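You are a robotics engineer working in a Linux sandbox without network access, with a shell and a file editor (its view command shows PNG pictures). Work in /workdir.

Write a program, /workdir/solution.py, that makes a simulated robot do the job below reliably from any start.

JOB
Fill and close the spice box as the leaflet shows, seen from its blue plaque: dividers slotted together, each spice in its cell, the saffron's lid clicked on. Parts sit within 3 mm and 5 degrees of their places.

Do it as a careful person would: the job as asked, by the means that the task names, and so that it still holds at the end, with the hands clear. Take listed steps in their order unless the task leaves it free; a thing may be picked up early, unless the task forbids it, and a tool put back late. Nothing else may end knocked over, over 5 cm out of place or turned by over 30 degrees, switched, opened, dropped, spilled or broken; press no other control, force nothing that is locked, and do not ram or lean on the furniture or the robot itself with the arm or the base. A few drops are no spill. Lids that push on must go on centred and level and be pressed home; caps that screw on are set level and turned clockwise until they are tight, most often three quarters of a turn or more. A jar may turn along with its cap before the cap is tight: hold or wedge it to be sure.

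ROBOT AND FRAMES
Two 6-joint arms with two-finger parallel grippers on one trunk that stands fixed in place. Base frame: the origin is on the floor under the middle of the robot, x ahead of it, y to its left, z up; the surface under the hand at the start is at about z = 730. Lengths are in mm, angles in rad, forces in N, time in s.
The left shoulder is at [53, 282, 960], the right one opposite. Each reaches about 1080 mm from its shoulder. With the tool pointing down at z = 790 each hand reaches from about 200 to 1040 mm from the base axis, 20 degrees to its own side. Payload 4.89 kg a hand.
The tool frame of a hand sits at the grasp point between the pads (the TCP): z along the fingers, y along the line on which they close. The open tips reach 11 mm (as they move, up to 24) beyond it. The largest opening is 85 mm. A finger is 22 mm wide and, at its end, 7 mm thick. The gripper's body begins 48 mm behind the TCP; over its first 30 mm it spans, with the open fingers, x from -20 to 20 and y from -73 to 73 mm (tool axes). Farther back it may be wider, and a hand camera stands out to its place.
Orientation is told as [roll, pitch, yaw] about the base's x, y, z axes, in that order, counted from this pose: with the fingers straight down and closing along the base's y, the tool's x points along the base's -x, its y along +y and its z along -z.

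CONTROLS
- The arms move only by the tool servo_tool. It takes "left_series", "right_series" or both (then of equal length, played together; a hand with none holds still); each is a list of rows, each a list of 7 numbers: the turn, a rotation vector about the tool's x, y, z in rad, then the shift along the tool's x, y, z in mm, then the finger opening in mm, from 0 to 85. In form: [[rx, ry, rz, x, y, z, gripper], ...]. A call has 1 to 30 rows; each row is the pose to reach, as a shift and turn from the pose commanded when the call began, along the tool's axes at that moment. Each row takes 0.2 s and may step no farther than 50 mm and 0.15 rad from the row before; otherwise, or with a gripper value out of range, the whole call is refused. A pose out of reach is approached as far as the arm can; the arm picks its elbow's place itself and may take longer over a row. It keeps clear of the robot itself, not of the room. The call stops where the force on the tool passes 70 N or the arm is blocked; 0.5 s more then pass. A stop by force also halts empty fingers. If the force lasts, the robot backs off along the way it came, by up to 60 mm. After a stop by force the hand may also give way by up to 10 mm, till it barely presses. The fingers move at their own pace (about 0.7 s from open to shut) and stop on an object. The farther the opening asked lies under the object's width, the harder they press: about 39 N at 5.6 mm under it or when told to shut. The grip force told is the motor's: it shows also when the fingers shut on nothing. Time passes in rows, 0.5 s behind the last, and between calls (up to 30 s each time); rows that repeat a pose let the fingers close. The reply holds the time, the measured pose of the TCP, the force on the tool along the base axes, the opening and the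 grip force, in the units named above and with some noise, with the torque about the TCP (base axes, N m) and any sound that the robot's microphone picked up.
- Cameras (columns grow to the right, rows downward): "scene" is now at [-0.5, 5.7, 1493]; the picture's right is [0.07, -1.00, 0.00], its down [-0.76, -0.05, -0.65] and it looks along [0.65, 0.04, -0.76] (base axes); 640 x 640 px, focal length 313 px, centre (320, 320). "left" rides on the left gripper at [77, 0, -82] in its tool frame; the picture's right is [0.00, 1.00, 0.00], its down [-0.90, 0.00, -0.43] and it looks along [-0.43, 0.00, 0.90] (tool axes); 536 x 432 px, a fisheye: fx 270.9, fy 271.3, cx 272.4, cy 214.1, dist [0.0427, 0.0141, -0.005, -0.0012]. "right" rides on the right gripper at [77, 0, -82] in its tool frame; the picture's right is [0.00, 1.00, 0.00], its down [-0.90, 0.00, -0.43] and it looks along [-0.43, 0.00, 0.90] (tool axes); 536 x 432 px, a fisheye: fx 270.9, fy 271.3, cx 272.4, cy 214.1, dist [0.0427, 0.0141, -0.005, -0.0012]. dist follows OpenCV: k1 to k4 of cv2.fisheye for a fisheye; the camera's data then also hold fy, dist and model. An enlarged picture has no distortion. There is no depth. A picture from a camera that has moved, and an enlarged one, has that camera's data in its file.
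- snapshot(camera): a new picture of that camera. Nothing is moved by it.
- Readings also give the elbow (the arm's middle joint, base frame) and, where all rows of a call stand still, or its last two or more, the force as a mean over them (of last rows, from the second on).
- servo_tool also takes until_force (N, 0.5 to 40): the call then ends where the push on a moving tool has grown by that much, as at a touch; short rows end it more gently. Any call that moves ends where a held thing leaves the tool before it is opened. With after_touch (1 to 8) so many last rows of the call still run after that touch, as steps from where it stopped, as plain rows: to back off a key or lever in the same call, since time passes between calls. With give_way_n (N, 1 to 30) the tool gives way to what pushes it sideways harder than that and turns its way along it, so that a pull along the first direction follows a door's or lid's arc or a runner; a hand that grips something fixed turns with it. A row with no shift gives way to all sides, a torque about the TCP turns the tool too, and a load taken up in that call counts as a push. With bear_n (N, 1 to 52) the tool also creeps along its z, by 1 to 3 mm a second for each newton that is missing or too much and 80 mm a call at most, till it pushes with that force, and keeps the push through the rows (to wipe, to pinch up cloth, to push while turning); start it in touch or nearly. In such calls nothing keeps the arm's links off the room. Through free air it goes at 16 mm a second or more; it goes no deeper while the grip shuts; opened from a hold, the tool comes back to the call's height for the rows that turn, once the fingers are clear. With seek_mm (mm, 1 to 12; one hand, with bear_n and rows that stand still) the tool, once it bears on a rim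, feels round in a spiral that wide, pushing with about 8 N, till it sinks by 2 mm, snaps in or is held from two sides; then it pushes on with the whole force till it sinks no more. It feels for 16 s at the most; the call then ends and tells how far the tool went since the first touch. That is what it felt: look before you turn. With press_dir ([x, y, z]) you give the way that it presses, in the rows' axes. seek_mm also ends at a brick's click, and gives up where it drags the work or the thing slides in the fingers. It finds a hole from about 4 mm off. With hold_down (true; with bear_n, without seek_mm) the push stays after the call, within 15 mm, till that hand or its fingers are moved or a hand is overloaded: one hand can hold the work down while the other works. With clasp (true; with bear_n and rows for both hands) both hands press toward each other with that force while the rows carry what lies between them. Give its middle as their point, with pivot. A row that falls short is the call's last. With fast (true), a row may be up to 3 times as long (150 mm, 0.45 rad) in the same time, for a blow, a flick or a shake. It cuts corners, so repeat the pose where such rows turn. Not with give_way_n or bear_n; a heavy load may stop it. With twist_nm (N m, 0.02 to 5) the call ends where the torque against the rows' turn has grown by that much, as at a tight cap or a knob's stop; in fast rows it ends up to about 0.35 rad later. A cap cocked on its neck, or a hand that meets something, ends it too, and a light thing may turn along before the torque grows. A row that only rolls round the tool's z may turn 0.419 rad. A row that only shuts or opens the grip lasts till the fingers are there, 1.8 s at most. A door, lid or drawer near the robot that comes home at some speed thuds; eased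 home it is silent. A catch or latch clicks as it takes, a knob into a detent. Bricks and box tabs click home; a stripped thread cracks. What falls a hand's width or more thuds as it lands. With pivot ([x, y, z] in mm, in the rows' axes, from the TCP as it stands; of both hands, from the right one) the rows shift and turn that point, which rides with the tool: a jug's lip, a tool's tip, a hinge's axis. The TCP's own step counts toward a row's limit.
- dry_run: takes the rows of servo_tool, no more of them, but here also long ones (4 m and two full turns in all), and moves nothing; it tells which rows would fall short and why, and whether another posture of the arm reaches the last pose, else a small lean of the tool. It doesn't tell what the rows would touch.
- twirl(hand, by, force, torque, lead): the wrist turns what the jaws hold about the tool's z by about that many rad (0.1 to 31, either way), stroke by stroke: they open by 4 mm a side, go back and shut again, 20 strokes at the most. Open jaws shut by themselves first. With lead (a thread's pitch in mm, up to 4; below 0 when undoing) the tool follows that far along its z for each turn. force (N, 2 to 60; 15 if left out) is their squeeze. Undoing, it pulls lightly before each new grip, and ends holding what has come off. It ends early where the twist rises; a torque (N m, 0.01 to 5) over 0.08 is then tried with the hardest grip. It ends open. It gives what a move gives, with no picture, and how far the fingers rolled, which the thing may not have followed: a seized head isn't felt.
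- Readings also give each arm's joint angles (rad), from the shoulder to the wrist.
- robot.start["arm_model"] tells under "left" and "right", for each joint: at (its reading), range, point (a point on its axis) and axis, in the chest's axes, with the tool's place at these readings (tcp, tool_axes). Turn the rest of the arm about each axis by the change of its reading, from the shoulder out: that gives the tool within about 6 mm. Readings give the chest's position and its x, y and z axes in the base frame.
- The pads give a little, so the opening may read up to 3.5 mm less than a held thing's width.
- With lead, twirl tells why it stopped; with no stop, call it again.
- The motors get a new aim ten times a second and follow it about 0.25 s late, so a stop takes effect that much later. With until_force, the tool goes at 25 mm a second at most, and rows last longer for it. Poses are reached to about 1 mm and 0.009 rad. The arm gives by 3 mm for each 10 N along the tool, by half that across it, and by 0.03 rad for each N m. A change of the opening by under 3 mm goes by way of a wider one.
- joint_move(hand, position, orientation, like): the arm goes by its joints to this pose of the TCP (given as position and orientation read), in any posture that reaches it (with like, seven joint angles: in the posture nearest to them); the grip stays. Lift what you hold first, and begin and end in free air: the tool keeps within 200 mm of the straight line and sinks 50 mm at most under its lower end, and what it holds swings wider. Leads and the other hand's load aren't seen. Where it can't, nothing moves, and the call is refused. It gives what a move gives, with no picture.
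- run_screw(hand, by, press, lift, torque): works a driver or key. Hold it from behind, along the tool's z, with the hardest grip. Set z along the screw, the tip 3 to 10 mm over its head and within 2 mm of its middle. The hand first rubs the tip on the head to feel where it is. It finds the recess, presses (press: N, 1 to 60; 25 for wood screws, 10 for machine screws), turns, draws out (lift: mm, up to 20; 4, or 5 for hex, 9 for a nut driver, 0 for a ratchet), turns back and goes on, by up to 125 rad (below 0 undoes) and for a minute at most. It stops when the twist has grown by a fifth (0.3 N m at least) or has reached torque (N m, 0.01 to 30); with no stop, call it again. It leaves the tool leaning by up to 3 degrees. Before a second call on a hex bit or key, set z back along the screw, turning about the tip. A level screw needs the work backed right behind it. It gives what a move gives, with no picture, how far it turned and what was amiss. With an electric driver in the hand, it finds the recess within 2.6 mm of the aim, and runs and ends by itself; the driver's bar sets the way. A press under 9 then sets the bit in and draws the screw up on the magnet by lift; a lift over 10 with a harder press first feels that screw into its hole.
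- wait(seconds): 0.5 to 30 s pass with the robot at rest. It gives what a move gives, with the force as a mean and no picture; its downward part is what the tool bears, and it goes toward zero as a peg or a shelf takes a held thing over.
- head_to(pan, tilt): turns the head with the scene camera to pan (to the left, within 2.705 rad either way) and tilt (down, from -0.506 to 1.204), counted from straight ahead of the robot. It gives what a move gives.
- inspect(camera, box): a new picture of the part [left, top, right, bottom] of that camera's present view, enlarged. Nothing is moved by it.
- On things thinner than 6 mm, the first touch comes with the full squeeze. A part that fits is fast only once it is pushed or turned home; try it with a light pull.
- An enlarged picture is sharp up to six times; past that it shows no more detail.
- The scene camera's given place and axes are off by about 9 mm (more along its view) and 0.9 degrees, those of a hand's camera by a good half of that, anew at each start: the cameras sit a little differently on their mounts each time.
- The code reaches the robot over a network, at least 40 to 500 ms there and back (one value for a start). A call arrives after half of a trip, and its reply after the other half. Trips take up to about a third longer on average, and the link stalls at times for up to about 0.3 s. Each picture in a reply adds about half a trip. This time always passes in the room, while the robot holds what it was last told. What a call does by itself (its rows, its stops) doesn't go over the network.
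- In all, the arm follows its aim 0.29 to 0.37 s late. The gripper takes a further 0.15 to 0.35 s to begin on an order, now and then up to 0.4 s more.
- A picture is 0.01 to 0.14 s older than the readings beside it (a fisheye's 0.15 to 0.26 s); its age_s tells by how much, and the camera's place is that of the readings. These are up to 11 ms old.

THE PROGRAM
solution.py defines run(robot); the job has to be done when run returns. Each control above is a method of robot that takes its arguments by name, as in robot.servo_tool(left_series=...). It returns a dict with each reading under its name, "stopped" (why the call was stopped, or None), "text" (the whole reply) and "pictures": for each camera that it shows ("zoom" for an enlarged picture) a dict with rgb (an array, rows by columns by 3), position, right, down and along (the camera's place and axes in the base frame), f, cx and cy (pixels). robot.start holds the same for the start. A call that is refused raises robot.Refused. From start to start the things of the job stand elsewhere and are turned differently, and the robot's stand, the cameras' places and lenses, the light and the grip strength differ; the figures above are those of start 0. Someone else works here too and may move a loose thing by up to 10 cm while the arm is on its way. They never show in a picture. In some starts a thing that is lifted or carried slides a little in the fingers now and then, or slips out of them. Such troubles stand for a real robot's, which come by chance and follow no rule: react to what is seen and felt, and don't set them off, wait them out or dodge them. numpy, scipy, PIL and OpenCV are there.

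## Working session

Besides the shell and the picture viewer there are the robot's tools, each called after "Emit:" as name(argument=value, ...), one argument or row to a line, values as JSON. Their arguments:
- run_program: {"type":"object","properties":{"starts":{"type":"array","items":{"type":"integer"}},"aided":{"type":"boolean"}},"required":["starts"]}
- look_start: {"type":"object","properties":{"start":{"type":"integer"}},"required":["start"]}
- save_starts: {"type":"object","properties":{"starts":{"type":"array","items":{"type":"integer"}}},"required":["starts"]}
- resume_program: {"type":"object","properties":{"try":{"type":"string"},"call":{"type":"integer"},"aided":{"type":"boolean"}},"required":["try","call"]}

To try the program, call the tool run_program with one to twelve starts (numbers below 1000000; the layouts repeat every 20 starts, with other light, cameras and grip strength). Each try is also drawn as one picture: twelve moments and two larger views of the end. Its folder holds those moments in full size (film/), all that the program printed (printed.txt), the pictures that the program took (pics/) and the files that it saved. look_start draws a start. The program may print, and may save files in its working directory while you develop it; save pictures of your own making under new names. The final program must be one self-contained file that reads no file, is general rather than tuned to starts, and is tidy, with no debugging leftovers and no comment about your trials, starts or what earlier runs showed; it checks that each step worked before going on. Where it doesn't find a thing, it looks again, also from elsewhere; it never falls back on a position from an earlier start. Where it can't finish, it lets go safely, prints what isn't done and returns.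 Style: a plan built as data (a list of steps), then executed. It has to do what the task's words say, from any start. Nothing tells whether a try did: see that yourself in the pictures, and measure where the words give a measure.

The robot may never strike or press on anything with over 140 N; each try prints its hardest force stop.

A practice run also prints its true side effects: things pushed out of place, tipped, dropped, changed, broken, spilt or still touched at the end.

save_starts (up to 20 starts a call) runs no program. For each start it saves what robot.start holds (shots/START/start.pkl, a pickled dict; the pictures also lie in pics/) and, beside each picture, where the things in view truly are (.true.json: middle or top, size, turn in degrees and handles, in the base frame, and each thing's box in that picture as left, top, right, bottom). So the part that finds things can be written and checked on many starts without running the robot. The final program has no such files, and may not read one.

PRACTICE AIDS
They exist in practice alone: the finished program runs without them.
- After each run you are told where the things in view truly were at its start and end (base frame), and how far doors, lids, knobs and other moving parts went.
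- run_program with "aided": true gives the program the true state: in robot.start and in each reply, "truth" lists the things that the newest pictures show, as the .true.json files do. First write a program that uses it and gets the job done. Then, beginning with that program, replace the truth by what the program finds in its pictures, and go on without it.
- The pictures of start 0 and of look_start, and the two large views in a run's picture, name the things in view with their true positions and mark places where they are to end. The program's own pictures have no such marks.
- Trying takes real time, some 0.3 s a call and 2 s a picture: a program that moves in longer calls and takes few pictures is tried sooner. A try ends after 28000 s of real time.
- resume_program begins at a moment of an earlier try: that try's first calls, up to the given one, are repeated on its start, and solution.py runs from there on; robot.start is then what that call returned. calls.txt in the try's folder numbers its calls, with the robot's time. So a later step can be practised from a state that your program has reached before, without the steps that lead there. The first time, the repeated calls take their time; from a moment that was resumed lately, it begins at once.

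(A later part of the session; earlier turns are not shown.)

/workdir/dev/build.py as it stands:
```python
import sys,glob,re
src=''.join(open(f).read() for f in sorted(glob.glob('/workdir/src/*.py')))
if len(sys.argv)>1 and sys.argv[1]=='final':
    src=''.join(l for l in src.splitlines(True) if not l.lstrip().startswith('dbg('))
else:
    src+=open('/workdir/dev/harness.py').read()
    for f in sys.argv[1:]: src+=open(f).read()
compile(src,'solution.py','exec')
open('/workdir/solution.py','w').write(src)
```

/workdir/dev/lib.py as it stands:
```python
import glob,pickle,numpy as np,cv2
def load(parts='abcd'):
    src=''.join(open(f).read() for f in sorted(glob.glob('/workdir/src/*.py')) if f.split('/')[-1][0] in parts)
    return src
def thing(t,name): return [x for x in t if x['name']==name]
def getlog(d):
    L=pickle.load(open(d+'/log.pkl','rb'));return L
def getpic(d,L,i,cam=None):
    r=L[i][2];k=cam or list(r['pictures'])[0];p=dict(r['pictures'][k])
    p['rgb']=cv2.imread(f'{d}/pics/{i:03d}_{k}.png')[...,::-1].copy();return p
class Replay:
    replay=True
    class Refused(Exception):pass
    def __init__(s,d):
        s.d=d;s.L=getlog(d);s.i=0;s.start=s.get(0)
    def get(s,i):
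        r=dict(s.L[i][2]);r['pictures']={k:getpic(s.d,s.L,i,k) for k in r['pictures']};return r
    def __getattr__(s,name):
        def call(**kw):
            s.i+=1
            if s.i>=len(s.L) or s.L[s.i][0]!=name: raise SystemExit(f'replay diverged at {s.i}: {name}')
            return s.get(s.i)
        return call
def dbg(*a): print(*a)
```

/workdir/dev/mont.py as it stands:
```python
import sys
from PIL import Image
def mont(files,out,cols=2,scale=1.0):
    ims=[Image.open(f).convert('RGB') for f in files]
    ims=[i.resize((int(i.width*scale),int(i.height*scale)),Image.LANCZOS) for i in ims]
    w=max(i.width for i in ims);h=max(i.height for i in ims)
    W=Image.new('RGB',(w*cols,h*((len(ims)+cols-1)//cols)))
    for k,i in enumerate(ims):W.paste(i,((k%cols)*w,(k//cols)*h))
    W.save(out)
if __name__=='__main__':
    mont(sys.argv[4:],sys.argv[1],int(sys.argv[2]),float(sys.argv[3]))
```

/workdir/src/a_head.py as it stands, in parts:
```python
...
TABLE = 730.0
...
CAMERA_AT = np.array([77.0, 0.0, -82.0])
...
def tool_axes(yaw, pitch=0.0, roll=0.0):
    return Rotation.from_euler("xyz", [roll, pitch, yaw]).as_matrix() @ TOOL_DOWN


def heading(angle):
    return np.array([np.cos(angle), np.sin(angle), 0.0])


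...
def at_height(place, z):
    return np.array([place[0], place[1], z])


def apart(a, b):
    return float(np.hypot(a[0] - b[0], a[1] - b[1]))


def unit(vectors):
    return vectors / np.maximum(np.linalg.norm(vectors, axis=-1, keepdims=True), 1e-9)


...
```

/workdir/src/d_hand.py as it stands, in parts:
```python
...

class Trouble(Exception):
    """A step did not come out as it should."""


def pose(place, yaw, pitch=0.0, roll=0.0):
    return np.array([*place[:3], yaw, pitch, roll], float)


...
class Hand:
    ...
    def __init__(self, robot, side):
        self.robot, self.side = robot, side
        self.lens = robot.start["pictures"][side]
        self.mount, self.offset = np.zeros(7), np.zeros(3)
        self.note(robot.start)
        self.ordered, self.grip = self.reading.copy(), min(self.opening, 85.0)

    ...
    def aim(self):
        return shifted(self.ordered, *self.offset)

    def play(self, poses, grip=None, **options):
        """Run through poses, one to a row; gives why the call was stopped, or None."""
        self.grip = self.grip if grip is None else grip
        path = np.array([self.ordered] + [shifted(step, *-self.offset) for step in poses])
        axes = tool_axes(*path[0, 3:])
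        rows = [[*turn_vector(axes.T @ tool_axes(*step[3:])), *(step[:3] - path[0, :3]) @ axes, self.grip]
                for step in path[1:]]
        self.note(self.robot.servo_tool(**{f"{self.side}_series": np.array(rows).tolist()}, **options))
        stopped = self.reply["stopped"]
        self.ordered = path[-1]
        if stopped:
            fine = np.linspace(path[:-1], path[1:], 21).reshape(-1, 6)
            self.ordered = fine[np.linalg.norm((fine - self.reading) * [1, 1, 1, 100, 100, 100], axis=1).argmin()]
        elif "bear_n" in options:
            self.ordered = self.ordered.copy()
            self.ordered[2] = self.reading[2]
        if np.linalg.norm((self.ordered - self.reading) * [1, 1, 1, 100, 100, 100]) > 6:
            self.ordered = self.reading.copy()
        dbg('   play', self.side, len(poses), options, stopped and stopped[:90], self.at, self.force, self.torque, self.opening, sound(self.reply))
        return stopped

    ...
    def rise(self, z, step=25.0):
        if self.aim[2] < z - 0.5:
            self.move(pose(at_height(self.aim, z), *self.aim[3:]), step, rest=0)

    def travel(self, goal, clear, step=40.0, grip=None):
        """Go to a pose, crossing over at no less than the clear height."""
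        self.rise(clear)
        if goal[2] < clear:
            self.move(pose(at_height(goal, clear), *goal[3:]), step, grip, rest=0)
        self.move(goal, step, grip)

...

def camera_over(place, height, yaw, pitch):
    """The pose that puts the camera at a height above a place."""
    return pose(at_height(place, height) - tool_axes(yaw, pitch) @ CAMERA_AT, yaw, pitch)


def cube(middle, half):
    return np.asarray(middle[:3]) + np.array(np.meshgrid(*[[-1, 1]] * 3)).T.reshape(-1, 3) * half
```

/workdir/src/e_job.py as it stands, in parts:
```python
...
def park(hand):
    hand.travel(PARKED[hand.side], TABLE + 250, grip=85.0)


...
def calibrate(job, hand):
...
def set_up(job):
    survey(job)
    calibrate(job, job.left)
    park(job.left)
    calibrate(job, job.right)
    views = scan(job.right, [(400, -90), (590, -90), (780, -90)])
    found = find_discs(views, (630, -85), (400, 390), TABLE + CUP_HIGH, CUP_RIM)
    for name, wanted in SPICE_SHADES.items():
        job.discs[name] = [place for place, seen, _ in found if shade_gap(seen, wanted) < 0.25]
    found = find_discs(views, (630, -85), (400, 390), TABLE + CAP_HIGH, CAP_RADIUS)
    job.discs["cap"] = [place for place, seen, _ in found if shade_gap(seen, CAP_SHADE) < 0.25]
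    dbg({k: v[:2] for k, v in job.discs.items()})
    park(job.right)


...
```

```bash
cd /workdir && cat runs/009_start0/printed.txt | cut -c1-220 | tail -60; ls runs/009_start0 runs/009_start0/pics; cat shots/0/pics/*scene*.true.json | head -c 5000
```

```text
#1    play right 10 {} None [469.80 -450.80 1060.60 0.0000 0.0000 0.0000] [0.500 -0.500 -0.500] [0.0100 -0.0100 0.0100] 85.20 
#2    play left 9 {} None [513.50 289.20 1036.90 0.0000 0.150 0.0020] [0.200 0.200 0.100] [0.0200 -0.0400 0.0000] 85.30 
#4    play left 10 {} None [683.16 291.50 1036.76 0.0000 0.150 0.0020] [0.500 -0.500 -0.600] [0.0000 0.0300 -0.0400] 85.30 
#6    play left 10 {} None [853.35 290.67 1038.03 0.0000 0.150 0.0020] [-0.400 -0.100 0.700] [0.0100 0.0000 0.0100] 85.30 
#7 survey [620.00 80.00 0.0000] [810.00 362.00 0.0524] [464.00 318.00 -0.681]
#8    play left 13 {} None [669.79 80.66 920.49 0.0000 0.302 0.0000] [0.0000 0.300 0.500] [-0.0300 0.0100 -0.0100] 85.30 
#10    play left 17 {} None [627.35 124.12 889.56 1.452 0.297 0.0020] [-0.400 -0.500 -0.600] [0.0200 -0.0100 0.0200] 85.30 
#12    play left 12 {} None [680.17 124.31 979.50 0.698 0.0020 0.0020] [-0.100 -0.200 0.900] [-0.0100 0.0300 -0.0200] 85.30 
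#14    play left 11 {} None [582.87 75.23 946.04 0.0040 -0.204 0.0020] [0.500 0.100 -0.600] [-0.0400 0.0100 0.0200] 85.30 
#16    play left 8 {} None [670.22 41.18 860.83 -0.597 0.199 0.0020] [-0.900 0.300 -0.600] [0.0400 0.0200 0.0000] 85.30 
#17    play left 4 {} None [670.22 41.18 855.73 -0.595 0.197 0.0010] [-0.300 -0.800 -0.700] [-0.0100 0.0100 -0.0200] 85.30 
#19    play left 1 {} None [669.50 41.18 859.87 -0.595 0.197 0.0010] [-0.300 -0.400 -0.600] [0.0000 -0.0500 0.0300] 85.30 
#20    play left 12 {} None [626.40 26.28 889.57 -1.450 0.298 -0.0020] [0.700 0.200 0.200] [0.0000 -0.0500 -0.0200] 85.30 
#21 calibrate left [619.50 70.14 -0.0022 -1.829 -3.760 -5.67 -0.0073 -0.0055 -0.0023 -0.188] (0.99, 0.98, 1.00, 1.00, 1.00, 0.99)
#22    play left 6 {} None [626.22 26.84 980.04 -1.450 0.298 -0.0020] [-0.800 0.600 0.0000] [0.0100 0.0300 -0.0200] 85.30 
#23    play left 17 {} None [469.92 467.94 1061.24 0.0010 0.0000 0.0020] [-0.100 0.300 0.400] [0.0300 -0.0300 -0.0300] 85.30 
#24    play right 20 {} None [669.40 69.90 919.20 0.0020 0.302 -0.0030] [0.200 -0.300 -0.600] [0.0000 0.0200 -0.0300] 85.20 
#26    play right 17 {} None [622.78 116.34 889.69 1.451 0.299 0.0000] [0.0000 -0.900 -0.300] [-0.0100 0.0100 0.0000] 85.20 
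#28    play right 12 {} None [675.70 117.69 978.62 0.702 0.0020 0.0050] [0.0000 -1.000 -0.500] [-0.0100 -0.0400 -0.0300] 85.20 
#30    play right 11 {} None [579.10 68.14 946.02 0.0020 -0.199 0.0040] [0.100 -0.100 -0.300] [0.0000 0.0000 0.0200] 85.20 
#32    play right 8 {} None [666.36 34.26 861.29 -0.599 0.198 0.0000] [1.100 0.100 -0.100] [-0.0100 0.0000 -0.0200] 85.20 
#33    play right 4 {} None [665.36 33.96 855.49 -0.597 0.198 0.0020] [-1.100 -0.600 0.200] [0.0200 0.0200 0.0200] 85.20 
#35    play right 1 {} None [665.33 34.43 860.87 -0.599 0.198 0.0020] [0.400 0.300 0.0000] [0.0400 -0.0100 0.0300] 85.20 
#36    play right 12 {} None [623.13 18.73 889.47 -1.450 0.298 0.0030] [-0.500 -0.100 -0.600] [-0.0100 -0.0300 0.0100] 85.20 
#37 calibrate right [619.66 70.90 0.0012 0.734 1.934 -3.676 -0.0004 0.0131 -0.0070 -1.188] (1.00, 0.98, 1.00, 1.00, 0.97, 0.98)
#38    play right 17 {} None [463.02 -89.10 1038.64 -0.0040 0.154 0.0040] [0.300 -0.500 0.200] [0.0400 0.0200 -0.0300] 85.20 
#40    play right 10 {} None [653.66 -90.37 1037.98 -0.0040 0.154 0.0040] [0.300 0.200 -0.100] [0.0100 0.0400 0.0000] 85.20 
#42    play right 10 {} None [816.19 -90.30 1036.03 -0.0040 0.148 0.0040] [-0.100 -0.400 -0.800] [-0.0200 -0.0100 -0.0400] 85.20 
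Traceback (most recent call last):
  File "solution.py", line 807, in run
    _run(_Rec(robot))
    ~~~~^^^^^^^^^^^^^
  File "solution.py", line 748, in run
    set_up(job)
    ~~~~~~^^^^^
  File "solution.py", line 670, in set_up
    views = scan(job.right, [(400, -90), (590, -90), (780, -90)])
  File "solution.py", line 627, in scan
    hand.travel(camera_over(spot, height, 0.0, 0.15), CLEAR, grip=85.0)
    ~~~~~~~~~~~^^^^^^^^^^^^^^^^^^^^^^^^^^^^^^^^^^^^^^^^^^^^^^^^^^^^^^^^
  File "solution.py", line 569, in travel
    self.move(goal, step, grip)
    ~~~~~~~~~^^^^^^^^^^^^^^^^^^
  File "solution.py", line 551, in move
    raise Trouble(f"the {self.side} hand did not get to its place ({stopped})")
<run_path>.Trouble: the right hand did not get to its place (None)
runs/009_start0:
calls.txt
film
film.png
pics
printed.txt
solution.py

runs/009_start0/pics:
000_left.json
000_left.png
000_right.json
000_right.png
000_scene.json
000_scene.png
004_left.json
004_left.png
006_left.json
006_left.png
009_left.json
009_left.png
012_left.json
012_left.png
015_left.json
015_left.png
017_left.json
017_left.png
020_left.json
020_left.png
023_left.json
023_left.png
027_left.json
027_left.png
033_right.json
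033_right.png
036_right.json
036_right.png
038_right.json
038_right.png
041_right.json
041_right.png
044_right.json
044_right.png
048_right.json
048_right.png
051_right.json
051_right.png
053_right.json
053_right.png
{"time_s": 0.0, "things": [{"name": "spice box", "centre": [619.0, 70.0, 748.0], "size": [199.0, 200.0, 37.0], "yaw": -90.0, "tilt": 0, "foot_top_z": [730.0, 767.0], "box": [276, 298, 345, 355]}, {"name": "dark divider", "centre": [423.0, 343.0, 750.0], "size": [179.0, 5.0, 30.0], "yaw": -129.0, "tilt": 0, "foot_top_z": [735.0, 765.0], "box": [188, 353, 231, 397]}, {"name": "dark divider", "centre": [447.0, 324.0, 750.0], "size": [179.0, 5.0, 30.0], "yaw": -129.0, "tilt": 0, "foot_top_z": [735.0, 765.0], "box": [198, 347, 240, 390]}, {"name": "pale divider", "centre": [470.0, 305.0, 750.0], "size": [179.0, 5.0, 30.0], "yaw": -129.0, "tilt": 0, "foot_top_z": [735.0, 765.0], "box": [206, 341, 249, 382]}, {"name": "pale divider", "centre": [494.0, 287.0, 750.0], "size": [179.0, 5.0, 30.0], "yaw": -129.0, "tilt": 0, "foot_top_z": [735.0, 765.0], "box": [215, 335, 257, 375]}, {"name": "turmeric cup", "centre": [597.0, -240.0, 753.0], "size": [49.0, 49.0, 46.0], "yaw": 123.0, "tilt": 0, "foot_top_z": [730.0, 776.0], "box": [405, 322, 425, 343]}, {"name": "chilli cup", "centre": [593.0, -316.0, 753.0], "size": [49.0, 49.0, 46.0], "yaw": 83.0, "tilt": 0, "foot_top_z": [730.0, 776.0], "box": [430, 324, 451, 345]}, {"name": "cumin cup", "centre": [446.0, -164.0, 753.0], "size": [49.0, 49.0, 46.0], "yaw": 38.0, "tilt": 0, "foot_top_z": [730.0, 776.0], "box": [384, 363, 405, 387]}, {"name": "cardamom cup", "centre": [544.0, -104.0, 753.0], "size": [49.0, 49.0, 46.0], "yaw": -25.0, "tilt": 0, "foot_top_z": [730.0, 776.0], "box": [361, 334, 380, 356]}, {"name": "saffron cup",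 "centre": [498.0, -242.0, 753.0], "size": [49.0, 49.0, 46.0], "yaw": -6.0, "tilt": 0, "foot_top_z": [730.0, 776.0], "box": [410, 349, 431, 372]}, {"name": "salt cup", "centre": [725.0, -104.0, 753.0], "size": [49.0, 49.0, 46.0], "yaw": 179.0, "tilt": 0, "foot_top_z": [730.0, 776.0], "box": [360, 291, 376, 310]}, {"name": "nigella cup", "centre": [445.0, 116.0, 753.0], "size": [49.0, 49.0, 46.0], "yaw": 5.0, "tilt": 0, "foot_top_z": [730.0, 776.0], "box": [282, 359, 301, 382]}, {"name": "rose petal cup", "centre": [766.0, 175.0, 753.0], "size": [49.0, 49.0, 46.0], "yaw": -20.0, "tilt": 0, "foot_top_z": [730.0, 776.0], "box": [278, 279, 293, 298]}, {"name": "sumac cup", "centre": [672.0, -174.0, 753.0], "size": [49.0, 49.0, 46.0], "yaw": -5.0, "tilt": 0, "foot_top_z": [730.0, 776.0], "box": [382, 303, 400, 323]}, {"name": "spice box lid", "centre": [810.0, 358.0, 761.0], "size": [199.0, 199.0, 62.0], "yaw": -87.0, "tilt": 0, "foot_top_z": [730.0, 792.0], "handles": [[810.0, 358.0, 786.0]], "box": [200, 258, 268, 304]}, {"name": "saffron cup lid", "centre": [718.0, -289.0, 736.0], "size": [54.0, 54.0, 12.0], "yaw": 111.0, "tilt": 0, "foot_top_z": [730.0, 742.0], "box": [415, 301, 432, 315]}]}
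```

View /workdir/start0/pics/000_scene.png

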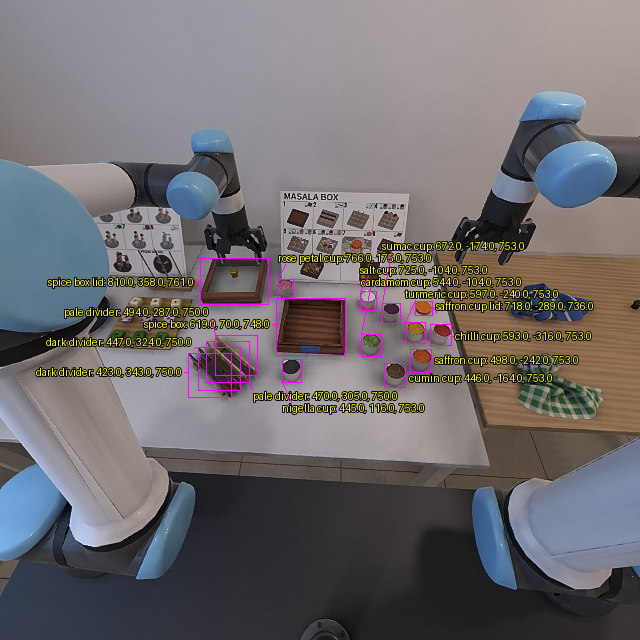

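```bash
cd /workdir && head -30 runs/009_start0/calls.txt | cut -c1-200; ls runs/009_start0/film; ls runs/007_start21; cat runs/009_start0/pics/004_left.json; ls runs/009_start21; python3 - <<'E'
import pickle
s=pickle.load(open('/workdir/shots/0/start.pkl','rb'))
import pprint
pprint.pprint(s['arm_model'],width=200)
print(s.keys())
E
```

```text
1 2.9 s servo_tool
2 5.6 s servo_tool
3 6.0 s snapshot
4 9.0 s servo_tool
5 9.4 s snapshot
6 12.5 s servo_tool
7 12.8 s snapshot
8 24.4 s servo_tool
9 24.7 s snapshot
10 29.9 s servo_tool
11 30.2 s snapshot
12 33.7 s servo_tool
13 34.1 s snapshot
14 37.4 s servo_tool
15 37.7 s snapshot
16 40.4 s servo_tool
17 42.1 s servo_tool
18 42.5 s snapshot
19 43.8 s servo_tool
20 47.1 s servo_tool
21 47.4 s snapshot
22 51.5 s servo_tool
23 55.8 s servo_tool
24 60.8 s servo_tool
25 61.1 s snapshot
26 66.3 s servo_tool
27 66.6 s snapshot
28 70.1 s servo_tool
29 70.5 s snapshot
30 73.8 s servo_tool
00_0s.png
01_6s.png
02_25s.png
03_30s.png
04_38s.png
05_44s.png
06_61s.png
07_66s.png
08_74s.png
09_80s.png
10_97s.png
11_97s.png
calls.txt
film
film.png
pics
printed.txt
solution.py
survey.pkl
{"position": [449.0, 289.5, 1130.1], "right": [0.0005, 1.0, 0.0013], "down": [0.9563, -0.0008, 0.2923], "along": [0.2923, 0.0012, -0.9563], "f": 270.9, "cx": 272.4, "cy": 214.1, "fy": 271.3, "dist": [0.0427, 0.0141, -0.005, -0.0012], "model": "fisheye", "age_s": 0.187}calls.txt
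film
film.png
pics
printed.txt
solution.py
{'left': {'at': [0.05201, 0.28746, 0.0, 1.65632, 1.94377, 1.57062, 0.05201],
          'axis': [[0.0, 0.0, -1.0], [0.0521, 0.9986, 0.0], [0.0, 0.0, 0.0], [0.0521, 0.9986, 0.0], [-0.0521, -0.9986, 0.0], [0.9986, -0.0521, 0.0], [0.0, 0.0001, 1.0]],
          'point': [[60.0, 420.0, 0.0], [52.8, 282.2, 0.0], [52.8, 282.2, 0.0], [180.0, 406.7, 407.6], [544.5, 387.7, 264.7], [537.9, 260.9, 264.7], [637.8, 255.7, 164.7]],
          'range': [[-2.96706, 2.96706], [-1.65806, 1.95477], [0.0, 0.0], [0.03491, 2.86234], [-1.15192, 4.76475], [-2.96706, 2.96706], [-3.05433, 3.05433]],
          'slides': [False, False, False, False, False, False, False],
          'tcp': [637.8, 255.7, 22.7],
          'tool_axes': [[-1.0, 0.0, 0.0], [0.0, 1.0, -0.0001], [0.0, -0.0001, -1.0]]},
 'right': {'at': [-0.04957, 0.03037, 0.0, 1.74009, 1.77046, 1.5708, -0.04957],
           'axis': [[0.0, 0.0, 1.0], [0.0495, 0.9988, 0.0], [0.0, 0.0, 0.0], [0.0495, 0.9988, 0.0], [-0.0495, -0.9988, 0.0], [-0.9988, 0.0495, 0.0], [0.0, 0.0, -1.0]],
           'point': [[60.0, -420.0, 0.0], [66.8, -282.2, 0.0], [66.8, -282.2, 0.0], [73.2, -413.7, 424.8], [457.0, -432.7, 347.1], [463.3, -305.8, 347.1], [563.1, -310.8, 247.1]],
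           'range': [[-2.96706, 2.96706], [-1.65806, 1.95477], [0.0, 0.0], [0.03491, 2.86234], [-1.15192, 4.76475], [-2.96706, 2.96706], [-3.05433, 3.05433]],
           'slides': [False, False, False, False, False, False, False],
           'tcp': [563.2, -310.8, 105.0],
           'tool_axes': [[-1.0, 0.0, 0.0], [0.0, 1.0, 0.0], [0.0, 0.0, -1.0]]}}
dict_keys(['stopped', 'text', 'clock', 'left_position', 'left_orientation', 'left_contact_force', 'left_wrist_torque', 'left_width', 'left_gripper_force', 'left_joint angles', 'left_elbow', 'right_position', 'right_orientation', 'right_contact_force', 'right_wrist_torque', 'right_width', 'right_gripper_force', 'right_joint angles', 'right_elbow', 'chest position', 'chest axes', 'head pan, tilt', 'pictures', 'arm_model'])
```

```bash
cd /workdir && cat > dev/t_reach.py <<'E'
import json,glob,numpy as np,pickle
for s in range(20):
    T={}
    things=[]
    for f in glob.glob(f'shots/{s}/pics/*scene*.true.json'):
        things=json.load(open(f))['things']
    st=pickle.load(open(f'shots/{s}/start.pkl','rb'))
    ch=np.array(st['chest position'])
    L=np.array([60,420]);R=np.array([60,-420])
    box=[t for t in things if t['name']=='spice box'][0]
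    y=np.radians(box['yaw']+90);a=np.array([np.cos(y),np.sin(y)]);l=np.array([-a[1],a[0]])
    cells=np.array([np.array(box['centre'][:2])+59.1*(i*a+j*l) for i in(-1,0,1) for j in(-1,0,1)])
    d=lambda p,B:np.linalg.norm(np.array(p)[...,:2]-B,axis=-1)
    cups=[t for t in things if 'cup' in t['name']]
    lid=[t for t in things if t['name']=='spice box lid']
    print(s,ch,box['centre'][:2],'cells L %.0f R %.0f'%(d(cells,L).max(),d(cells,R).max()),'lid L',[int(d(t['centre'],L)) for t in lid],len(cups),' '.join('%d/%d'%(d(t['centre'],L),d(t['centre'],R)) for t in cups))
E
python3 dev/t_reach.py
```

```text
0 [-2.0e-01  1.0e-01  9.6e+02] [619.0, 70.0] cells L 741 R 827 lid L [752] 10 850/566 908/543 700/463 713/578 793/472 846/736 490/659 747/923 852/659 967/670
1 [-0.000e+00 -1.000e-01  9.602e+02] [658.0, 77.0] cells L 772 R 860 lid L [806] 10 721/503 930/808 955/686 854/605 763/653 642/546 528/696 757/400 858/715 841/907
2 [ -0.    0.  959.8] [509.0, 26.0] cells L 669 R 707 lid L [829] 10 962/795 854/809 735/809 863/726 818/860 860/601 910/703 699/879 814/399 826/951
3 [-1.000e-01 -1.000e-01  9.598e+02] [574.0, -27.0] cells L 764 R 730 lid L [698] 10 846/353 659/447 940/644 578/510 931/447 827/567 857/464 874/691 626/376 770/802
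4 [0.0e+00 1.0e-01 9.6e+02] [574.0, 117.0] cells L 678 R 827 lid L [763] 10 780/622 656/596 655/370 430/509 925/692 744/690 729/526 499/614 822/496 764/815
5 [-2.0e-01  0.0e+00  9.6e+02] [590.0, 115.0] cells L 691 R 836 lid L [886] 10 725/506 905/754 807/862 762/579 1126/931 669/574 899/622 848/787 1000/803 746/894
6 [-1.000e-01 -0.000e+00  9.602e+02] [431.0, 189.0] cells L 520 R 795 lid L [762] 10 631/651 560/580 875/731 672/934 970/749 685/740 635/813 726/858 732/497 781/818
7 [ 0.000e+00 -1.000e-01  9.598e+02] [666.0, 37.0] cells L 799 R 842 lid L [833] 10 861/567 759/592 1068/722 852/401 958/776 561/640 986/630 823/693 913/673 847/902
8 [-1.0e-01 -1.0e-01  9.6e+02] [719.0, 120.0] cells L 803 R 935 lid L [812] 10 931/745 574/691 695/446 850/974 1051/834 857/659 620/536 721/650 929/854 899/927
9 [-1.000e-01  0.000e+00  9.599e+02] [589.0, 59.0] cells L 724 R 796 lid L [766] 10 962/740 898/529 644/473 581/542 835/790 758/564 918/639 808/681 596/417 739/918
10 [-1.000e-01  1.000e-01  9.601e+02] [518.0, 79.0] cells L 645 R 747 lid L [794] 10 743/537 715/419 925/717 855/586 1096/812 822/659 800/486 871/768 1017/726 767/792
11 [-1.000e-01 -0.000e+00  9.601e+02] [608.0, 84.0] cells L 719 R 827 lid L [719] 10 842/532 796/446 832/641 699/367 803/703 731/510 634/462 442/579 516/601 753/592
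12 [-1.000e-01 -1.000e-01  9.601e+02] [710.0, 137.0] cells L 781 R 939 lid L [740] 10 527/578 880/716 689/426 604/613 929/682 467/779 541/720 773/699 712/607 877/825
13 [  0.   0. 960.] [733.0, 181.0] cells L 786 R 986 lid L [849] 10 929/800 833/662 756/733 563/670 755/476 519/776 688/679 482/627 726/596 892/881
14 [ 0.000e+00 -1.000e-01  9.599e+02] [657.0, -8.0] cells L 818 R 807 lid L [803] 10 1062/635 935/485 969/710 700/533 1079/736 584/588 761/475 857/663 950/576 883/841
15 [-1.000e-01  2.000e-01  9.599e+02] [556.0, 87.0] cells L 681 R 792 lid L [782] 10 768/563 1114/817 785/794 833/703 941/555 886/671 996/747 752/846 852/842 823/933
16 [-1.000e-01  0.000e+00  9.601e+02] [719.0, 70.0] cells L 826 R 904 lid L [852] 10 824/570 763/422 977/791 895/688 989/695 779/675 615/679 853/995 640/576 921/810
17 [-2.000e-01 -1.000e-01  9.602e+02] [670.0, 197.0] cells L 727 R 951 lid L [751] 10 635/687 762/626 838/682 445/794 996/808 810/778 804/550 853/889 627/492 815/978
18 [-1.000e-01 -0.000e+00  9.599e+02] [654.0, 127.0] cells L 738 R 891 lid L [709] 10 1037/781 919/770 708/504 480/614 790/745 717/622 555/527 825/506 975/695 838/688
19 [ 1.0e-01 -0.0e+00  9.6e+02] [720.0, 52.0] cells L 837 R 894 lid L [874] 10 961/658 1119/871 837/696 554/781 905/796 605/541 741/535 670/656 592/684 918/913
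```

```bash
cd /workdir && python3 - <<'E'
import re
p='dev/lib.py';s=open(p).read()
s=s.replace("""    r=L[i][2];k=cam or list(r['pictures'])[0];p=dict(r['pictures'][k])
    p['rgb']=cv2.imread(f'{d}/pics/{i:03d}_{k}.png')[...,::-1].copy();return p
""","""    r=L[i][2];k=cam or list(r['pictures'])[0];p=dict(r['pictures'][k])
    p['rgb']=cv2.imread(picfile(d,L,i,k))[...,::-1].copy();return p
def picfile(d,L,i,k=None):
    k=k or list(L[i][2]['pictures'])[0]
    files=sorted(glob.glob(f'{d}/pics/*_{k}.png'),key=lambda f:int(f.split('/')[-1].split('_')[0]))
    n=sum(1 for e in L[:i] if isinstance(e[2],dict) and k in e[2]['pictures'])
    return files[n]
""")
open(p,'w').write(s)
p='src/d_hand.py';s=open(p).read()
s=s.replace("""        self.mount, self.offset = np.zeros(7), np.zeros(3)
""","""        self.shoulder = np.add(robot.start["chest position"], robot.start["arm_model"][side]["point"][0])
        self.mount, self.offset = np.zeros(7), np.zeros(3)
""")
s=s.replace("""    def play(self, poses""",'''    def bearing(self, place):
        """The heading from the shoulder to a place."""
        return float(np.arctan2(place[1] - self.shoulder[1], place[0] - self.shoulder[0]))

    def slack(self, goal):
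        """How much farther the arm could stretch at a pose."""
        fingers = tool_axes(*goal[3:])[:, 2]
        wrist = goal[:3] - TOOL_LENGTH * fingers
        skew = np.arcsin(min(WRIST_ASIDE / apart(wrist, self.shoulder), 1.0))
        plane = self.bearing(wrist) + np.sign(self.shoulder[1]) * skew
        joint = wrist - WRIST_LINK * unit(np.cross(fingers, heading(plane + np.pi / 2))) - self.shoulder
        return ARM_LENGTH - float(np.hypot(joint @ heading(plane), joint[2]))

    def lookout(self, place, height, yaw, pitch):
        """The pose that puts the camera at a height over a place, or as near to that as it reaches."""
        for back in range(0, 600, 15):
            lean = min(pitch, 0.3 - np.arctan2(back, height - TABLE))
            eye = at_height(place, height) - back * heading(self.bearing(place))
            goal = pose(eye - tool_axes(yaw, lean) @ CAMERA_AT, yaw, lean)
            if self.slack(goal) > 15:
                break
        return goal

    def play(self, poses''')
s=s.replace('''def camera_over(place, height, yaw, pitch):
    """The pose that puts the camera at a height above a place."""
    return pose(at_height(place, height) - tool_axes(yaw, pitch) @ CAMERA_AT, yaw, pitch)


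''','')
s=s.replace('''class Trouble(''','''ARM_LENGTH, WRIST_LINK, WRIST_ASIDE, TOOL_LENGTH = 817.0, 100.0, 134.0, 242.0


class Trouble(''')
s=s.replace("        if self.aim[2] < z - 0.5:","        if self.aim[2] < z - 2:")
s=s.replace("        if goal[2] < clear:","        if goal[2] < clear - 2:")
open(p,'w').write(s)
p='src/e_job.py';s=open(p).read()
s=s.replace('camera_over(','hand.lookout(')
s=s.replace("""    park(job.left)
    calibrate(job, job.right)
""","""    return
    park(job.left)
    calibrate(job, job.right)
""")
open(p,'w').write(s)
E
python3 dev/build.py
```

```text
(no output)
```

Emit:
run_program(
  starts=[0,21,22],
  aided=true,
)

```text
start 0: the program ran to its end; ended at 230 s after 111 calls; force stops 0; side effects: none; picture: runs/010_start0/film.png
truly, at the start (base frame, mm): spice box middle [619.0, 70.0, 748.0], turned -90.0 degrees; dark divider middle [423.0, 343.0, 750.0], turned -129.0 degrees; dark divider middle [447.0, 324.0, 750.0], turned -129.0 degrees; pale divider middle [470.0, 305.0, 750.0], turned -129.0 degrees; pale divider middle [494.0, 287.0, 750.0], turned -129.0 degrees; turmeric cup middle [597.0, -240.0, 753.0], turned 123.0 degrees; chilli cup middle [593.0, -316.0, 753.0], turned 83.0 degrees; cumin cup middle [446.0, -164.0, 753.0], turned 38.0 degrees; cardamom cup middle [544.0, -104.0, 753.0], turned -25.0 degrees; saffron cup middle [498.0, -242.0, 753.0], turned -6.0 degrees; salt cup middle [725.0, -104.0, 753.0], turned 179.0 degrees; nigella cup middle [445.0, 116.0, 753.0], turned 5.0 degrees; rose petal cup middle [766.0, 175.0, 753.0], turned -20.0 degrees; sumac cup middle [672.0, -174.0, 753.0], turned -5.0 degrees; spice box lid middle [810.0, 358.0, 761.0], turned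 -87.0 degrees; saffron cup lid middle [718.0, -289.0, 736.0], turned 111.0 degrees
truly, at the end (base frame, mm): spice box middle [622.0, 70.0, 748.0], turned -90.0 degrees; dark divider middle [593.0, 70.0, 752.0], turned -90.0 degrees; dark divider middle [652.0, 70.0, 752.0], turned -90.0 degrees; pale divider middle [623.0, 100.0, 752.0], turned -180.0 degrees; pale divider middle [623.0, 41.0, 752.0], turned 180.0 degrees; turmeric cup middle [597.0, -240.0, 753.0], turned 123.0 degrees; chilli cup middle [593.0, -316.0, 753.0], turned 83.0 degrees; cumin cup middle [446.0, -164.0, 753.0], turned 38.0 degrees; cardamom cup middle [544.0, -104.0, 753.0], turned -25.0 degrees; saffron cup middle [498.0, -242.0, 753.0], turned -6.0 degrees; salt cup middle [725.0, -104.0, 753.0], turned 179.0 degrees; nigella cup middle [445.0, 116.0, 753.0], turned 5.0 degrees; rose petal cup middle [766.0, 175.0, 753.0], turned -20.0 degrees; sumac cup middle [672.0, -174.0, 753.0], turned -5.0 degrees; spice box lid middle [810.0, 358.0, 761.0], turned -87.0 degrees; saffron cup lid middle [718.0, -289.0, 736.0], turned 111.0 degrees
0.600 0.700 -0.500] [0.0300 0.0100 0.0000] 39.80 
#90 divider pair (1.00, 0.89, [495.86 292.20 765.00])
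#90 divider fit [492.26 288.13 0.895] 0.76 5 [0.215 0.368 -0.266]
#91    play left 4 {} None [493.13 287.88 878.46 0.893 0.0000 -0.0020] [0.100 -1.100 -0.200] [0.0000 0.0000 -0.0100] 39.80 
#92 divider pair (1.00, 0.89, [492.46 287.98 765.00])
#92 divider fit [492.30 288.01 0.895] 0.90 5 [0.222 0.364 -0.264]
#93    play left 8 {} None [492.41 288.02 796.35 0.893 0.0000 -0.0020] [0.0000 -0.700 0.400] [0.0100 0.0000 0.0200] 18.30 
#94    play left 6 {'until_force': 6} None [492.81 287.92 768.15 0.893 0.0000 -0.0020] [-0.500 -0.500 0.600] [-0.0100 0.0000 0.0000] 18.30 
#95    play left 5 {} None [492.81 287.92 768.15 0.893 0.0000 -0.0020] [0.700 -0.700 -0.200] [0.0500 -0.0100 0.0100] 4.50 
#96 held [0.339 0.332 3.041] [-0.0019 -0.0004 -0.0020]
#97    play left 10 {} None [493.20 288.46 839.32 0.893 0.0000 -0.0020] [-0.600 -0.100 -0.400] [0.0400 0.0000 0.0000] 4.50 
#99    play left 17 {} None [621.81 41.69 837.63 0.0000 0.0020 -0.0030] [0.900 -0.300 -0.400] [-0.0200 0.0100 0.0200] 4.50 
#100 box [621.32 70.20 -0.0024] 1.00 87
#102    play left 8 {} None [622.21 41.45 801.56 0.0000 0.0020 -0.0030] [0.100 -0.900 0.100] [0.0200 -0.0100 -0.0200] 4.50 
#103 goal [621.59 40.48 770.04 -0.0043 0.0004 -0.0019]
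#104    play left 9 {'until_force': 3} stopped in row 7 (left hand): the force on the tool changed by as much as was asked; the c [622.48 41.34 798.07 0.0000 0.0000 -0.0030] [0.100 -0.300 0.700] [0.0000 -0.0300 -0.0200] 4.50 
#104 depth 28.02
#105    play left 14 {'bear_n': 3} None [622.78 40.74 786.47 -0.0050 0.0030 -0.0030] [0.600 0.300 0.0000] [-0.0500 0.0100 0.0200] 4.50 
#106    play left 7 {'until_force': 5} None [622.48 40.64 773.67 -0.0050 0.0030 -0.0030] [0.0000 -0.900 0.300] [0.0000 0.0300 0.0800] 4.50 
#107    play left 7 {'until_force': 5} stopped in row 7 (left hand): the force on the tool changed by as much as was asked; the c [622.48 41.04 770.07 -0.0030 0.0020 -0.0030] [-0.100 -1.300 0.400] [-0.0300 -0.0300 0.110] 4.50 
#107 depth 0.02
#108    play left 5 {} None [622.48 40.94 770.07 -0.0030 0.0020 -0.0030] [-0.200 -0.900 0.500] [0.0000 -0.0300 0.0000] 13.90 
#109    play left 6 {} None [622.68 40.94 859.97 -0.0030 0.0020 -0.0030] [0.600 -0.300 -0.700] [0.0200 0.0200 0.0200] 13.90 
#110    play left 7 {} None [680.38 71.74 864.87 0.0010 0.196 0.0000] [1.000 -0.500 -0.400] [-0.0100 0.0100 -0.0100] 85.00 
#111 box [621.96 70.34 -0.0012] 0.99 125

start 21: the program ran to its end; ended at 207 s after 112 calls; force stops 0; side effects: none; picture: runs/010_start21/film.png
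truly, at the start (base frame, mm): spice box middle [658.0, 77.0, 748.0], turned -86.0 degrees; dark divider middle [601.0, 347.0, 750.0], turned -110.0 degrees; dark divider middle [629.0, 337.0, 750.0], turned -110.0 degrees; pale divider middle [657.0, 327.0, 750.0], turned -110.0 degrees; pale divider middle [686.0, 316.0, 750.0], turned -110.0 degrees; turmeric cup middle [490.0, -159.0, 753.0], turned 152.0 degrees; chilli cup middle [813.0, -126.0, 753.0], turned 100.0 degrees; cumin cup middle [728.0, -263.0, 753.0], turned -58.0 degrees; cardamom cup middle [630.0, -217.0, 753.0], turned 111.0 degrees; saffron cup middle [626.0, -93.0, 753.0], turned 96.0 degrees; salt cup middle [478.0, -68.0, 753.0], turned 153.0 degrees; nigella cup middle [497.0, 122.0, 753.0], turned -89.0 degrees; rose petal cup middle [421.0, -246.0, 753.0], turned -179.0 degrees; sumac cup middle [716.0, -134.0, 753.0], turned -180.0 degrees; spice box lid middle [864.0, 354.0, 761.0], turned -10.0 degrees; saffron cup lid middle [825.0, 69.0, 736.0], turned -67.0 degrees
truly, at the end (base frame, mm): spice box middle [660.0, 78.0, 748.0], turned -85.0 degrees; dark divider middle [631.0, 76.0, 752.0], turned 95.0 degrees; dark divider middle [690.0, 80.0, 752.0], turned 95.0 degrees; pale divider middle [658.0, 107.0, 752.0], turned -175.0 degrees; pale divider middle [663.0, 49.0, 752.0], turned -175.0 degrees; turmeric cup middle [490.0, -159.0, 753.0], turned 152.0 degrees; chilli cup middle [813.0, -126.0, 753.0], turned 100.0 degrees; cumin cup middle [728.0, -263.0, 753.0], turned -58.0 degrees; cardamom cup middle [630.0, -217.0, 753.0], turned 111.0 degrees; saffron cup middle [626.0, -93.0, 753.0], turned 96.0 degrees; salt cup middle [478.0, -68.0, 753.0], turned 153.0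 degrees; nigella cup middle [497.0, 122.0, 753.0], turned -89.0 degrees; rose petal cup middle [421.0, -246.0, 753.0], turned -179.0 degrees; sumac cup middle [716.0, -134.0, 753.0], turned -180.0 degrees; spice box lid middle [864.0, 354.0, 761.0], turned -10.0 degrees; saffron cup lid middle [825.0, 69.0, 736.0], turned -67.0 degrees
030] [0.200 0.100 -0.900] [0.0000 0.0200 0.0200] 40.40 
#91 divider pair (1.00, 1.22, [685.53 313.14 765.00])
#91 divider fit [686.21 316.02 1.229] 0.72 5 [0.190 0.370 -0.220]
#92    play left 4 {} None [686.62 316.40 879.48 1.227 0.0000 -0.0030] [-0.300 0.700 0.600] [0.0200 0.0300 0.0100] 40.40 
#93 divider pair (1.00, 1.22, [686.21 316.02 765.00])
#93 divider fit [685.77 316.10 1.228] 0.76 5 [0.194 0.374 -0.217]
#94    play left 8 {} None [685.94 316.29 796.27 1.227 0.0000 -0.0030] [0.300 -0.500 -0.800] [-0.0200 0.0200 0.0000] 17.40 
#95    play left 6 {'until_force': 6} None [686.14 316.39 769.07 1.227 0.0000 -0.0050] [-0.800 -0.400 0.300] [0.0200 -0.0200 -0.0100] 17.40 
#96    play left 5 {} None [686.14 316.29 769.07 1.227 0.0000 -0.0050] [0.700 0.0000 -0.900] [0.0300 -0.0200 0.0000] 4.80 
#97 held [0.264 0.350 3.852] [-0.0052 -0.0011 -0.0015]
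#98    play left 10 {} None [686.05 316.38 840.52 1.227 0.0020 0.0000] [-0.500 -0.400 -0.800] [0.0000 0.0100 0.0100] 4.80 
#100    play left 16 {} None [663.45 47.36 838.43 0.0770 -0.0050 -0.0070] [0.0000 0.600 0.100] [0.0000 0.0400 -0.0100] 4.80 
#101 box [660.07 76.86 0.0793] 1.00 85
#103    play left 8 {} None [662.77 47.94 803.05 0.0770 -0.0050 -0.0070] [0.0000 0.0000 0.200] [0.0100 0.0300 0.0000] 4.80 
#104 goal [662.69 47.25 770.85 0.0779 0.0011 -0.0052]
#105    play left 9 {'until_force': 3} stopped in row 9 (left hand): the force on the tool changed by as much as was asked; the c [662.81 47.82 798.07 0.0770 -0.0030 -0.0070] [0.300 0.900 -0.600] [-0.0200 0.0000 -0.0200] 4.80 
#105 depth 27.22
#106    play left 14 {'bear_n': 3} None [663.31 47.82 781.77 0.0820 0.0020 -0.0070] [0.800 -0.900 0.100] [0.0000 0.0300 0.0100] 4.80 
#107    play left 4 {'until_force': 5} None [664.01 47.22 774.27 0.0810 0.0020 -0.0070] [-0.500 0.200 -0.100] [-0.0100 -0.0100 -0.0100] 4.80 
#108    play left 7 {'until_force': 5} stopped in row 7 (left hand): the force on the tool changed by as much as was asked; the c [664.31 47.82 770.67 0.0810 0.0020 -0.0070] [0.600 0.200 0.900] [0.0000 0.0000 -0.0100] 4.80 
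#108 depth -0.18
#109    play left 5 {} None [664.31 47.82 770.77 0.0810 0.0020 -0.0070] [-0.400 0.600 -0.100] [-0.0100 -0.0100 -0.0200] 13.90 
#110    play left 6 {} None [663.11 47.72 859.87 0.0810 0.0000 -0.0070] [0.100 0.300 0.800] [-0.0300 0.0200 0.0000] 13.90 
#111    play left 7 {} None [720.11 78.32 865.17 0.0040 0.196 0.0030] [0.0000 -0.400 0.300] [0.0000 -0.0100 0.0000] 84.90 
#112 box [661.22 76.75 0.0819] 1.00 117

start 22: the program crashed; ended at 146 s after 69 calls; force stops 0; side effects: none; picture: runs/010_start22/film.png
truly, at the start (base frame, mm): spice box middle [509.0, 26.0, 748.0], turned -119.0 degrees; dark divider middle [571.0, 335.0, 750.0], turned -106.0 degrees; dark divider middle [600.0, 327.0, 750.0], turned -106.0 degrees; pale divider middle [629.0, 318.0, 750.0], turned -106.0 degrees; pale divider middle [658.0, 310.0, 750.0], turned -106.0 degrees; turmeric cup middle [817.0, -175.0, 753.0], turned 34.0 degrees; chilli cup middle [777.0, -44.0, 753.0], turned 138.0 degrees; cumin cup middle [706.0, 68.0, 753.0], turned -34.0 degrees; cardamom cup middle [726.0, -129.0, 753.0], turned -1.0 degrees; saffron cup middle [786.0, 42.0, 753.0], turned 78.0 degrees; salt cup middle [629.0, -226.0, 753.0], turned -24.0 degrees; nigella cup middle [728.0, -199.0, 753.0], turned -13.0 degrees; rose petal cup middle [713.0, 169.0, 753.0], turned -144.0 degrees; sumac cup middle [441.0, -300.0, 753.0], turned -105.0 degrees; spice box lid middle [887.0, 358.0, 761.0], turned -81.0 degrees; saffron cup lid middle [835.0, 132.0, 736.0], turned -89.0 degrees
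truly, at the end (base frame, mm): spice box middle [510.0, 24.0, 748.0], turned -119.0 degrees; dark divider middle [485.0, 38.0, 752.0], turned -119.0 degrees; dark divider middle [536.0, 9.0, 752.0], turned -119.0 degrees; pale divider middle [629.0, 318.0, 750.0], turned -106.0 degrees; pale divider middle [658.0, 310.0, 750.0], turned -106.0 degrees; turmeric cup middle [817.0, -175.0, 753.0], turned 34.0 degrees; chilli cup middle [777.0, -44.0, 753.0], turned 138.0 degrees; cumin cup middle [706.0, 68.0, 753.0], turned -34.0 degrees; cardamom cup middle [726.0, -129.0, 753.0], turned -1.0 degrees; saffron cup middle [786.0, 42.0, 753.0], turned 78.0 degrees; salt cup middle [629.0, -226.0, 753.0], turned -24.0 degrees; nigella cup middle [728.0, -199.0, 753.0], turned -13.0 degrees; rose petal cup middle [713.0, 169.0, 753.0], turned -144.0 degrees; sumac cup middle [441.0, -300.0, 753.0], turned -105.0 degrees; spice box lid middle [887.0, 358.0, 761.0], turned -81.0 degrees; saffron cup lid middle [835.0, 132.0, 736.0], turned -89.0 degrees
768.60 1.290 0.0020 0.0000] [-0.200 0.800 -0.600] [-0.0100 -0.0100 0.0000] 18.50 
#52    play left 5 {} None [600.51 326.66 768.60 1.290 0.0020 0.0000] [0.200 0.100 -0.800] [-0.0100 -0.0400 -0.0100] 4.50 
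#53 held [-0.670 0.524 3.542] [0.0002 -0.0039 0.0025]
#54    play left 10 {} None [599.51 326.39 838.88 1.290 0.0020 0.0000] [-0.500 -0.500 -0.900] [0.0000 -0.0100 -0.0200] 4.50 
#56    play left 18 {} None [537.68 10.09 837.15 1.067 0.0070 -0.0020] [-0.900 -0.300 -0.900] [-0.0100 0.0200 0.0500] 4.50 
#57 box [510.25 25.81 -0.509] 0.98 80
#59    play left 8 {} None [536.11 10.59 803.76 1.067 0.0070 -0.0020] [0.400 -0.100 -0.100] [0.0100 0.0000 0.0500] 4.50 
#60 goal [536.06 10.65 770.54 1.064 0.0039 0.0002]
#61    play left 9 {'until_force': 3} None [536.24 11.09 795.16 1.065 0.0070 -0.0020] [0.100 0.300 0.100] [0.0100 0.0100 -0.0200] 4.50 
#62    play left 12 {'until_force': 5} None [536.14 9.49 773.76 1.065 0.0070 -0.0020] [0.0000 -0.100 0.0000] [-0.0500 0.0200 0.0200] 4.50 
#63    play left 7 {'until_force': 5} stopped in row 7 (left hand): the force on the tool changed by as much as was asked; the c [535.34 9.89 770.76 1.065 0.0020 -0.0030] [0.500 0.200 0.200] [0.0100 0.0100 0.0100] 4.50 
#63 depth 0.22
#64    play left 5 {} None [535.34 9.89 770.76 1.065 0.0020 -0.0030] [-0.300 -0.100 -0.400] [0.0000 0.0400 0.0100] 14.00 
#65    play left 6 {} None [535.94 9.89 862.66 1.065 0.0020 -0.0030] [-1.200 -0.500 0.500] [-0.0200 0.0100 -0.0300] 14.00 
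#66    play left 14 {} None [570.04 24.89 866.06 0.0000 0.201 -0.0020] [0.500 -0.500 0.700] [-0.0100 -0.0100 0.0200] 85.50 
#67 box [510.87 24.68 -0.507] 1.00 114
#68    play left 16 {} None [623.58 315.88 879.99 1.308 0.0020 0.0020] [-0.800 -0.300 0.100] [-0.0200 0.0100 -0.0200] 40.00 
#69 divider pair (1.00, 1.28, [628.32 316.98 765.00])
#69 divider fit [628.73 319.56 1.290] 0.86 2 [0.172 0.323 -0.190]
Traceback (most recent call last):
  File "solution.py", line 830, in run
    _run(_Rec(robot))
    ~~~~^^^^^^^^^^^^^
  File "solution.py", line 773, in run
    fit_divider(job, slot, across)
    ~~~~~~~~~~~^^^^^^^^^^^^^^^^^^^
  File "solution.py", line 727, in fit_divider
    guess, colour = find_divider(view, guess, RACK_TOP)
    ^^^^^^^^^^^^^
TypeError: cannot unpack non-iterable NoneType object
```

```bash
cd /workdir && cat > dev/show.py <<'E'
import sys
sys.path.insert(0,'/workdir/dev')
from lib import *
from mont import mont
d=sys.argv[1];L=getlog(d)
cols=int(sys.argv[2]);sc=float(sys.argv[3])
mont([picfile(d,L,int(i)) for i in sys.argv[4:]],'/workdir/tmp/m.png',cols,sc)
E
grep -n -E "box|held|depth|until|bear" runs/010_start0/printed.txt | cut -c1-60,130-260 | head -60; python3 dev/show.py runs/010_start0 3 0.9 92 96 98 100 101 103
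```

```text
22:#27    play left 6 {'until_force': 6} None [424.00 343.790100] 18.10 
24:#29 held [0.779 0.966 3.800] [-0.0008 -0.0023 0.0032]
27:#33 box [619.41 70.19 -0.0018] 0.99 86
30:#37    play left 8 {'until_force': 3} stopped in row 8 (l c [590.80 70.71 799.37 1.570 0.0040 -0.0020] [-0.200 -0.700 0.200] [0.0500 0.0100 0.0000] 4.60 
31:#37 depth 28.57
32:#38    play left 14 {'bear_n': 3} None [591.00 71.01 792. 4.60 
33:#39    play left 10 {'until_force': 5} None [591.30 71.010.0100] 4.60 
34:#40    play left 7 {'until_force': 5} stopped in row 7 (l c [591.40 70.91 770.87 1.574 0.0000 0.0020] [0.300 -1.200 0.900] [0.0600 -0.0100 0.0100] 4.60 
35:#40 depth 0.07
39:#44 box [621.08 70.37 -0.0022] 0.99 124
47:#50    play left 6 {'until_force': 6} None [446.87 324.850.0300] 18.20 
49:#52 held [0.847 0.395 2.800] [-0.0010 0.0017 0.0039]
52:#56 box [620.67 70.16 -0.0035] 1.00 87
55:#60    play left 9 {'until_force': 3} None [650.75 70.98 0.0100] 4.80 
56:#61    play left 12 {'until_force': 5} None [650.75 71.08-0.0100] 4.80 
57:#62    play left 7 {'until_force': 5} stopped in row 7 (l c [650.95 71.18 769.83 1.573 -0.0020 -0.0040] [-0.200 0.300 0.400] [0.0700 0.0100 -0.0200] 4.80 
58:#62 depth 0.03
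62:#66 box [621.35 70.45 -0.0019] 0.99 125
70:#72    play left 6 {'until_force': 6} None [469.50 306.96.0100] 17.60 
72:#74 held [0.618 -0.0558 2.776] [-0.0019 -0.0026 0.0035]
75:#78 box [621.22 70.07 -0.0031] 1.00 87
78:#82    play left 9 {'until_force': 3} None [622.70 99.36 .0200] 4.70 
79:#83    play left 12 {'until_force': 5} None [622.50 99.96 -0.0300] 4.70 
80:#84    play left 7 {'until_force': 5} stopped in row 7 (l c [622.40 99.96 769.84 0.0030 0.0030 -0.0050] [0.200 -0.100 0.600] [0.0000 0.0100 0.0400] 4.70 
81:#84 depth 0.07
85:#88 box [621.19 70.34 -0.0018] 0.99 124
93:#94    play left 6 {'until_force': 6} None [492.81 287.92.0000] 18.30 
95:#96 held [0.339 0.332 3.041] [-0.0019 -0.0004 -0.0020]
98:#100 box [621.32 70.20 -0.0024] 1.00 87
101:#104    play left 9 {'until_force': 3} stopped in row 7 he c [622.48 41.34 798.07 0.0000 0.0000 -0.0030] [0.100 -0.300 0.700] [0.0000 -0.0300 -0.0200] 4.50 
102:#104 depth 28.02
103:#105    play left 14 {'bear_n': 3} None [622.78 40.74 78200] 4.50 
104:#106    play left 7 {'until_force': 5} None [622.48 40.6 0.0800] 4.50 
105:#107    play left 7 {'until_force': 5} stopped in row 7 he c [622.48 41.04 770.07 -0.0030 0.0020 -0.0030] [-0.100 -1.300 0.400] [-0.0300 -0.0300 0.110] 4.50 
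106:#107 depth 0.02
110:#111 box [621.96 70.34 -0.0012] 0.99 125Traceback (most recent call last):
  File "/workdir/dev/show.py", line 5, in <module>
    d=sys.argv[1];L=getlog(d)
                    ~~~~~~^^^
  File "/workdir/dev/lib.py", line 7, in getlog
    L=pickle.load(open(d+'/log.pkl','rb'));return L
                  ~~~~^^^^^^^^^^^^^^^^^^^
FileNotFoundError: [Errno 2] No such file or directory: 'runs/010_start0/log.pkl'
```

View /workdir/tmp/m.png

```text
The path /workdir/tmp/m.png does not exist. Please provide a valid path.
```

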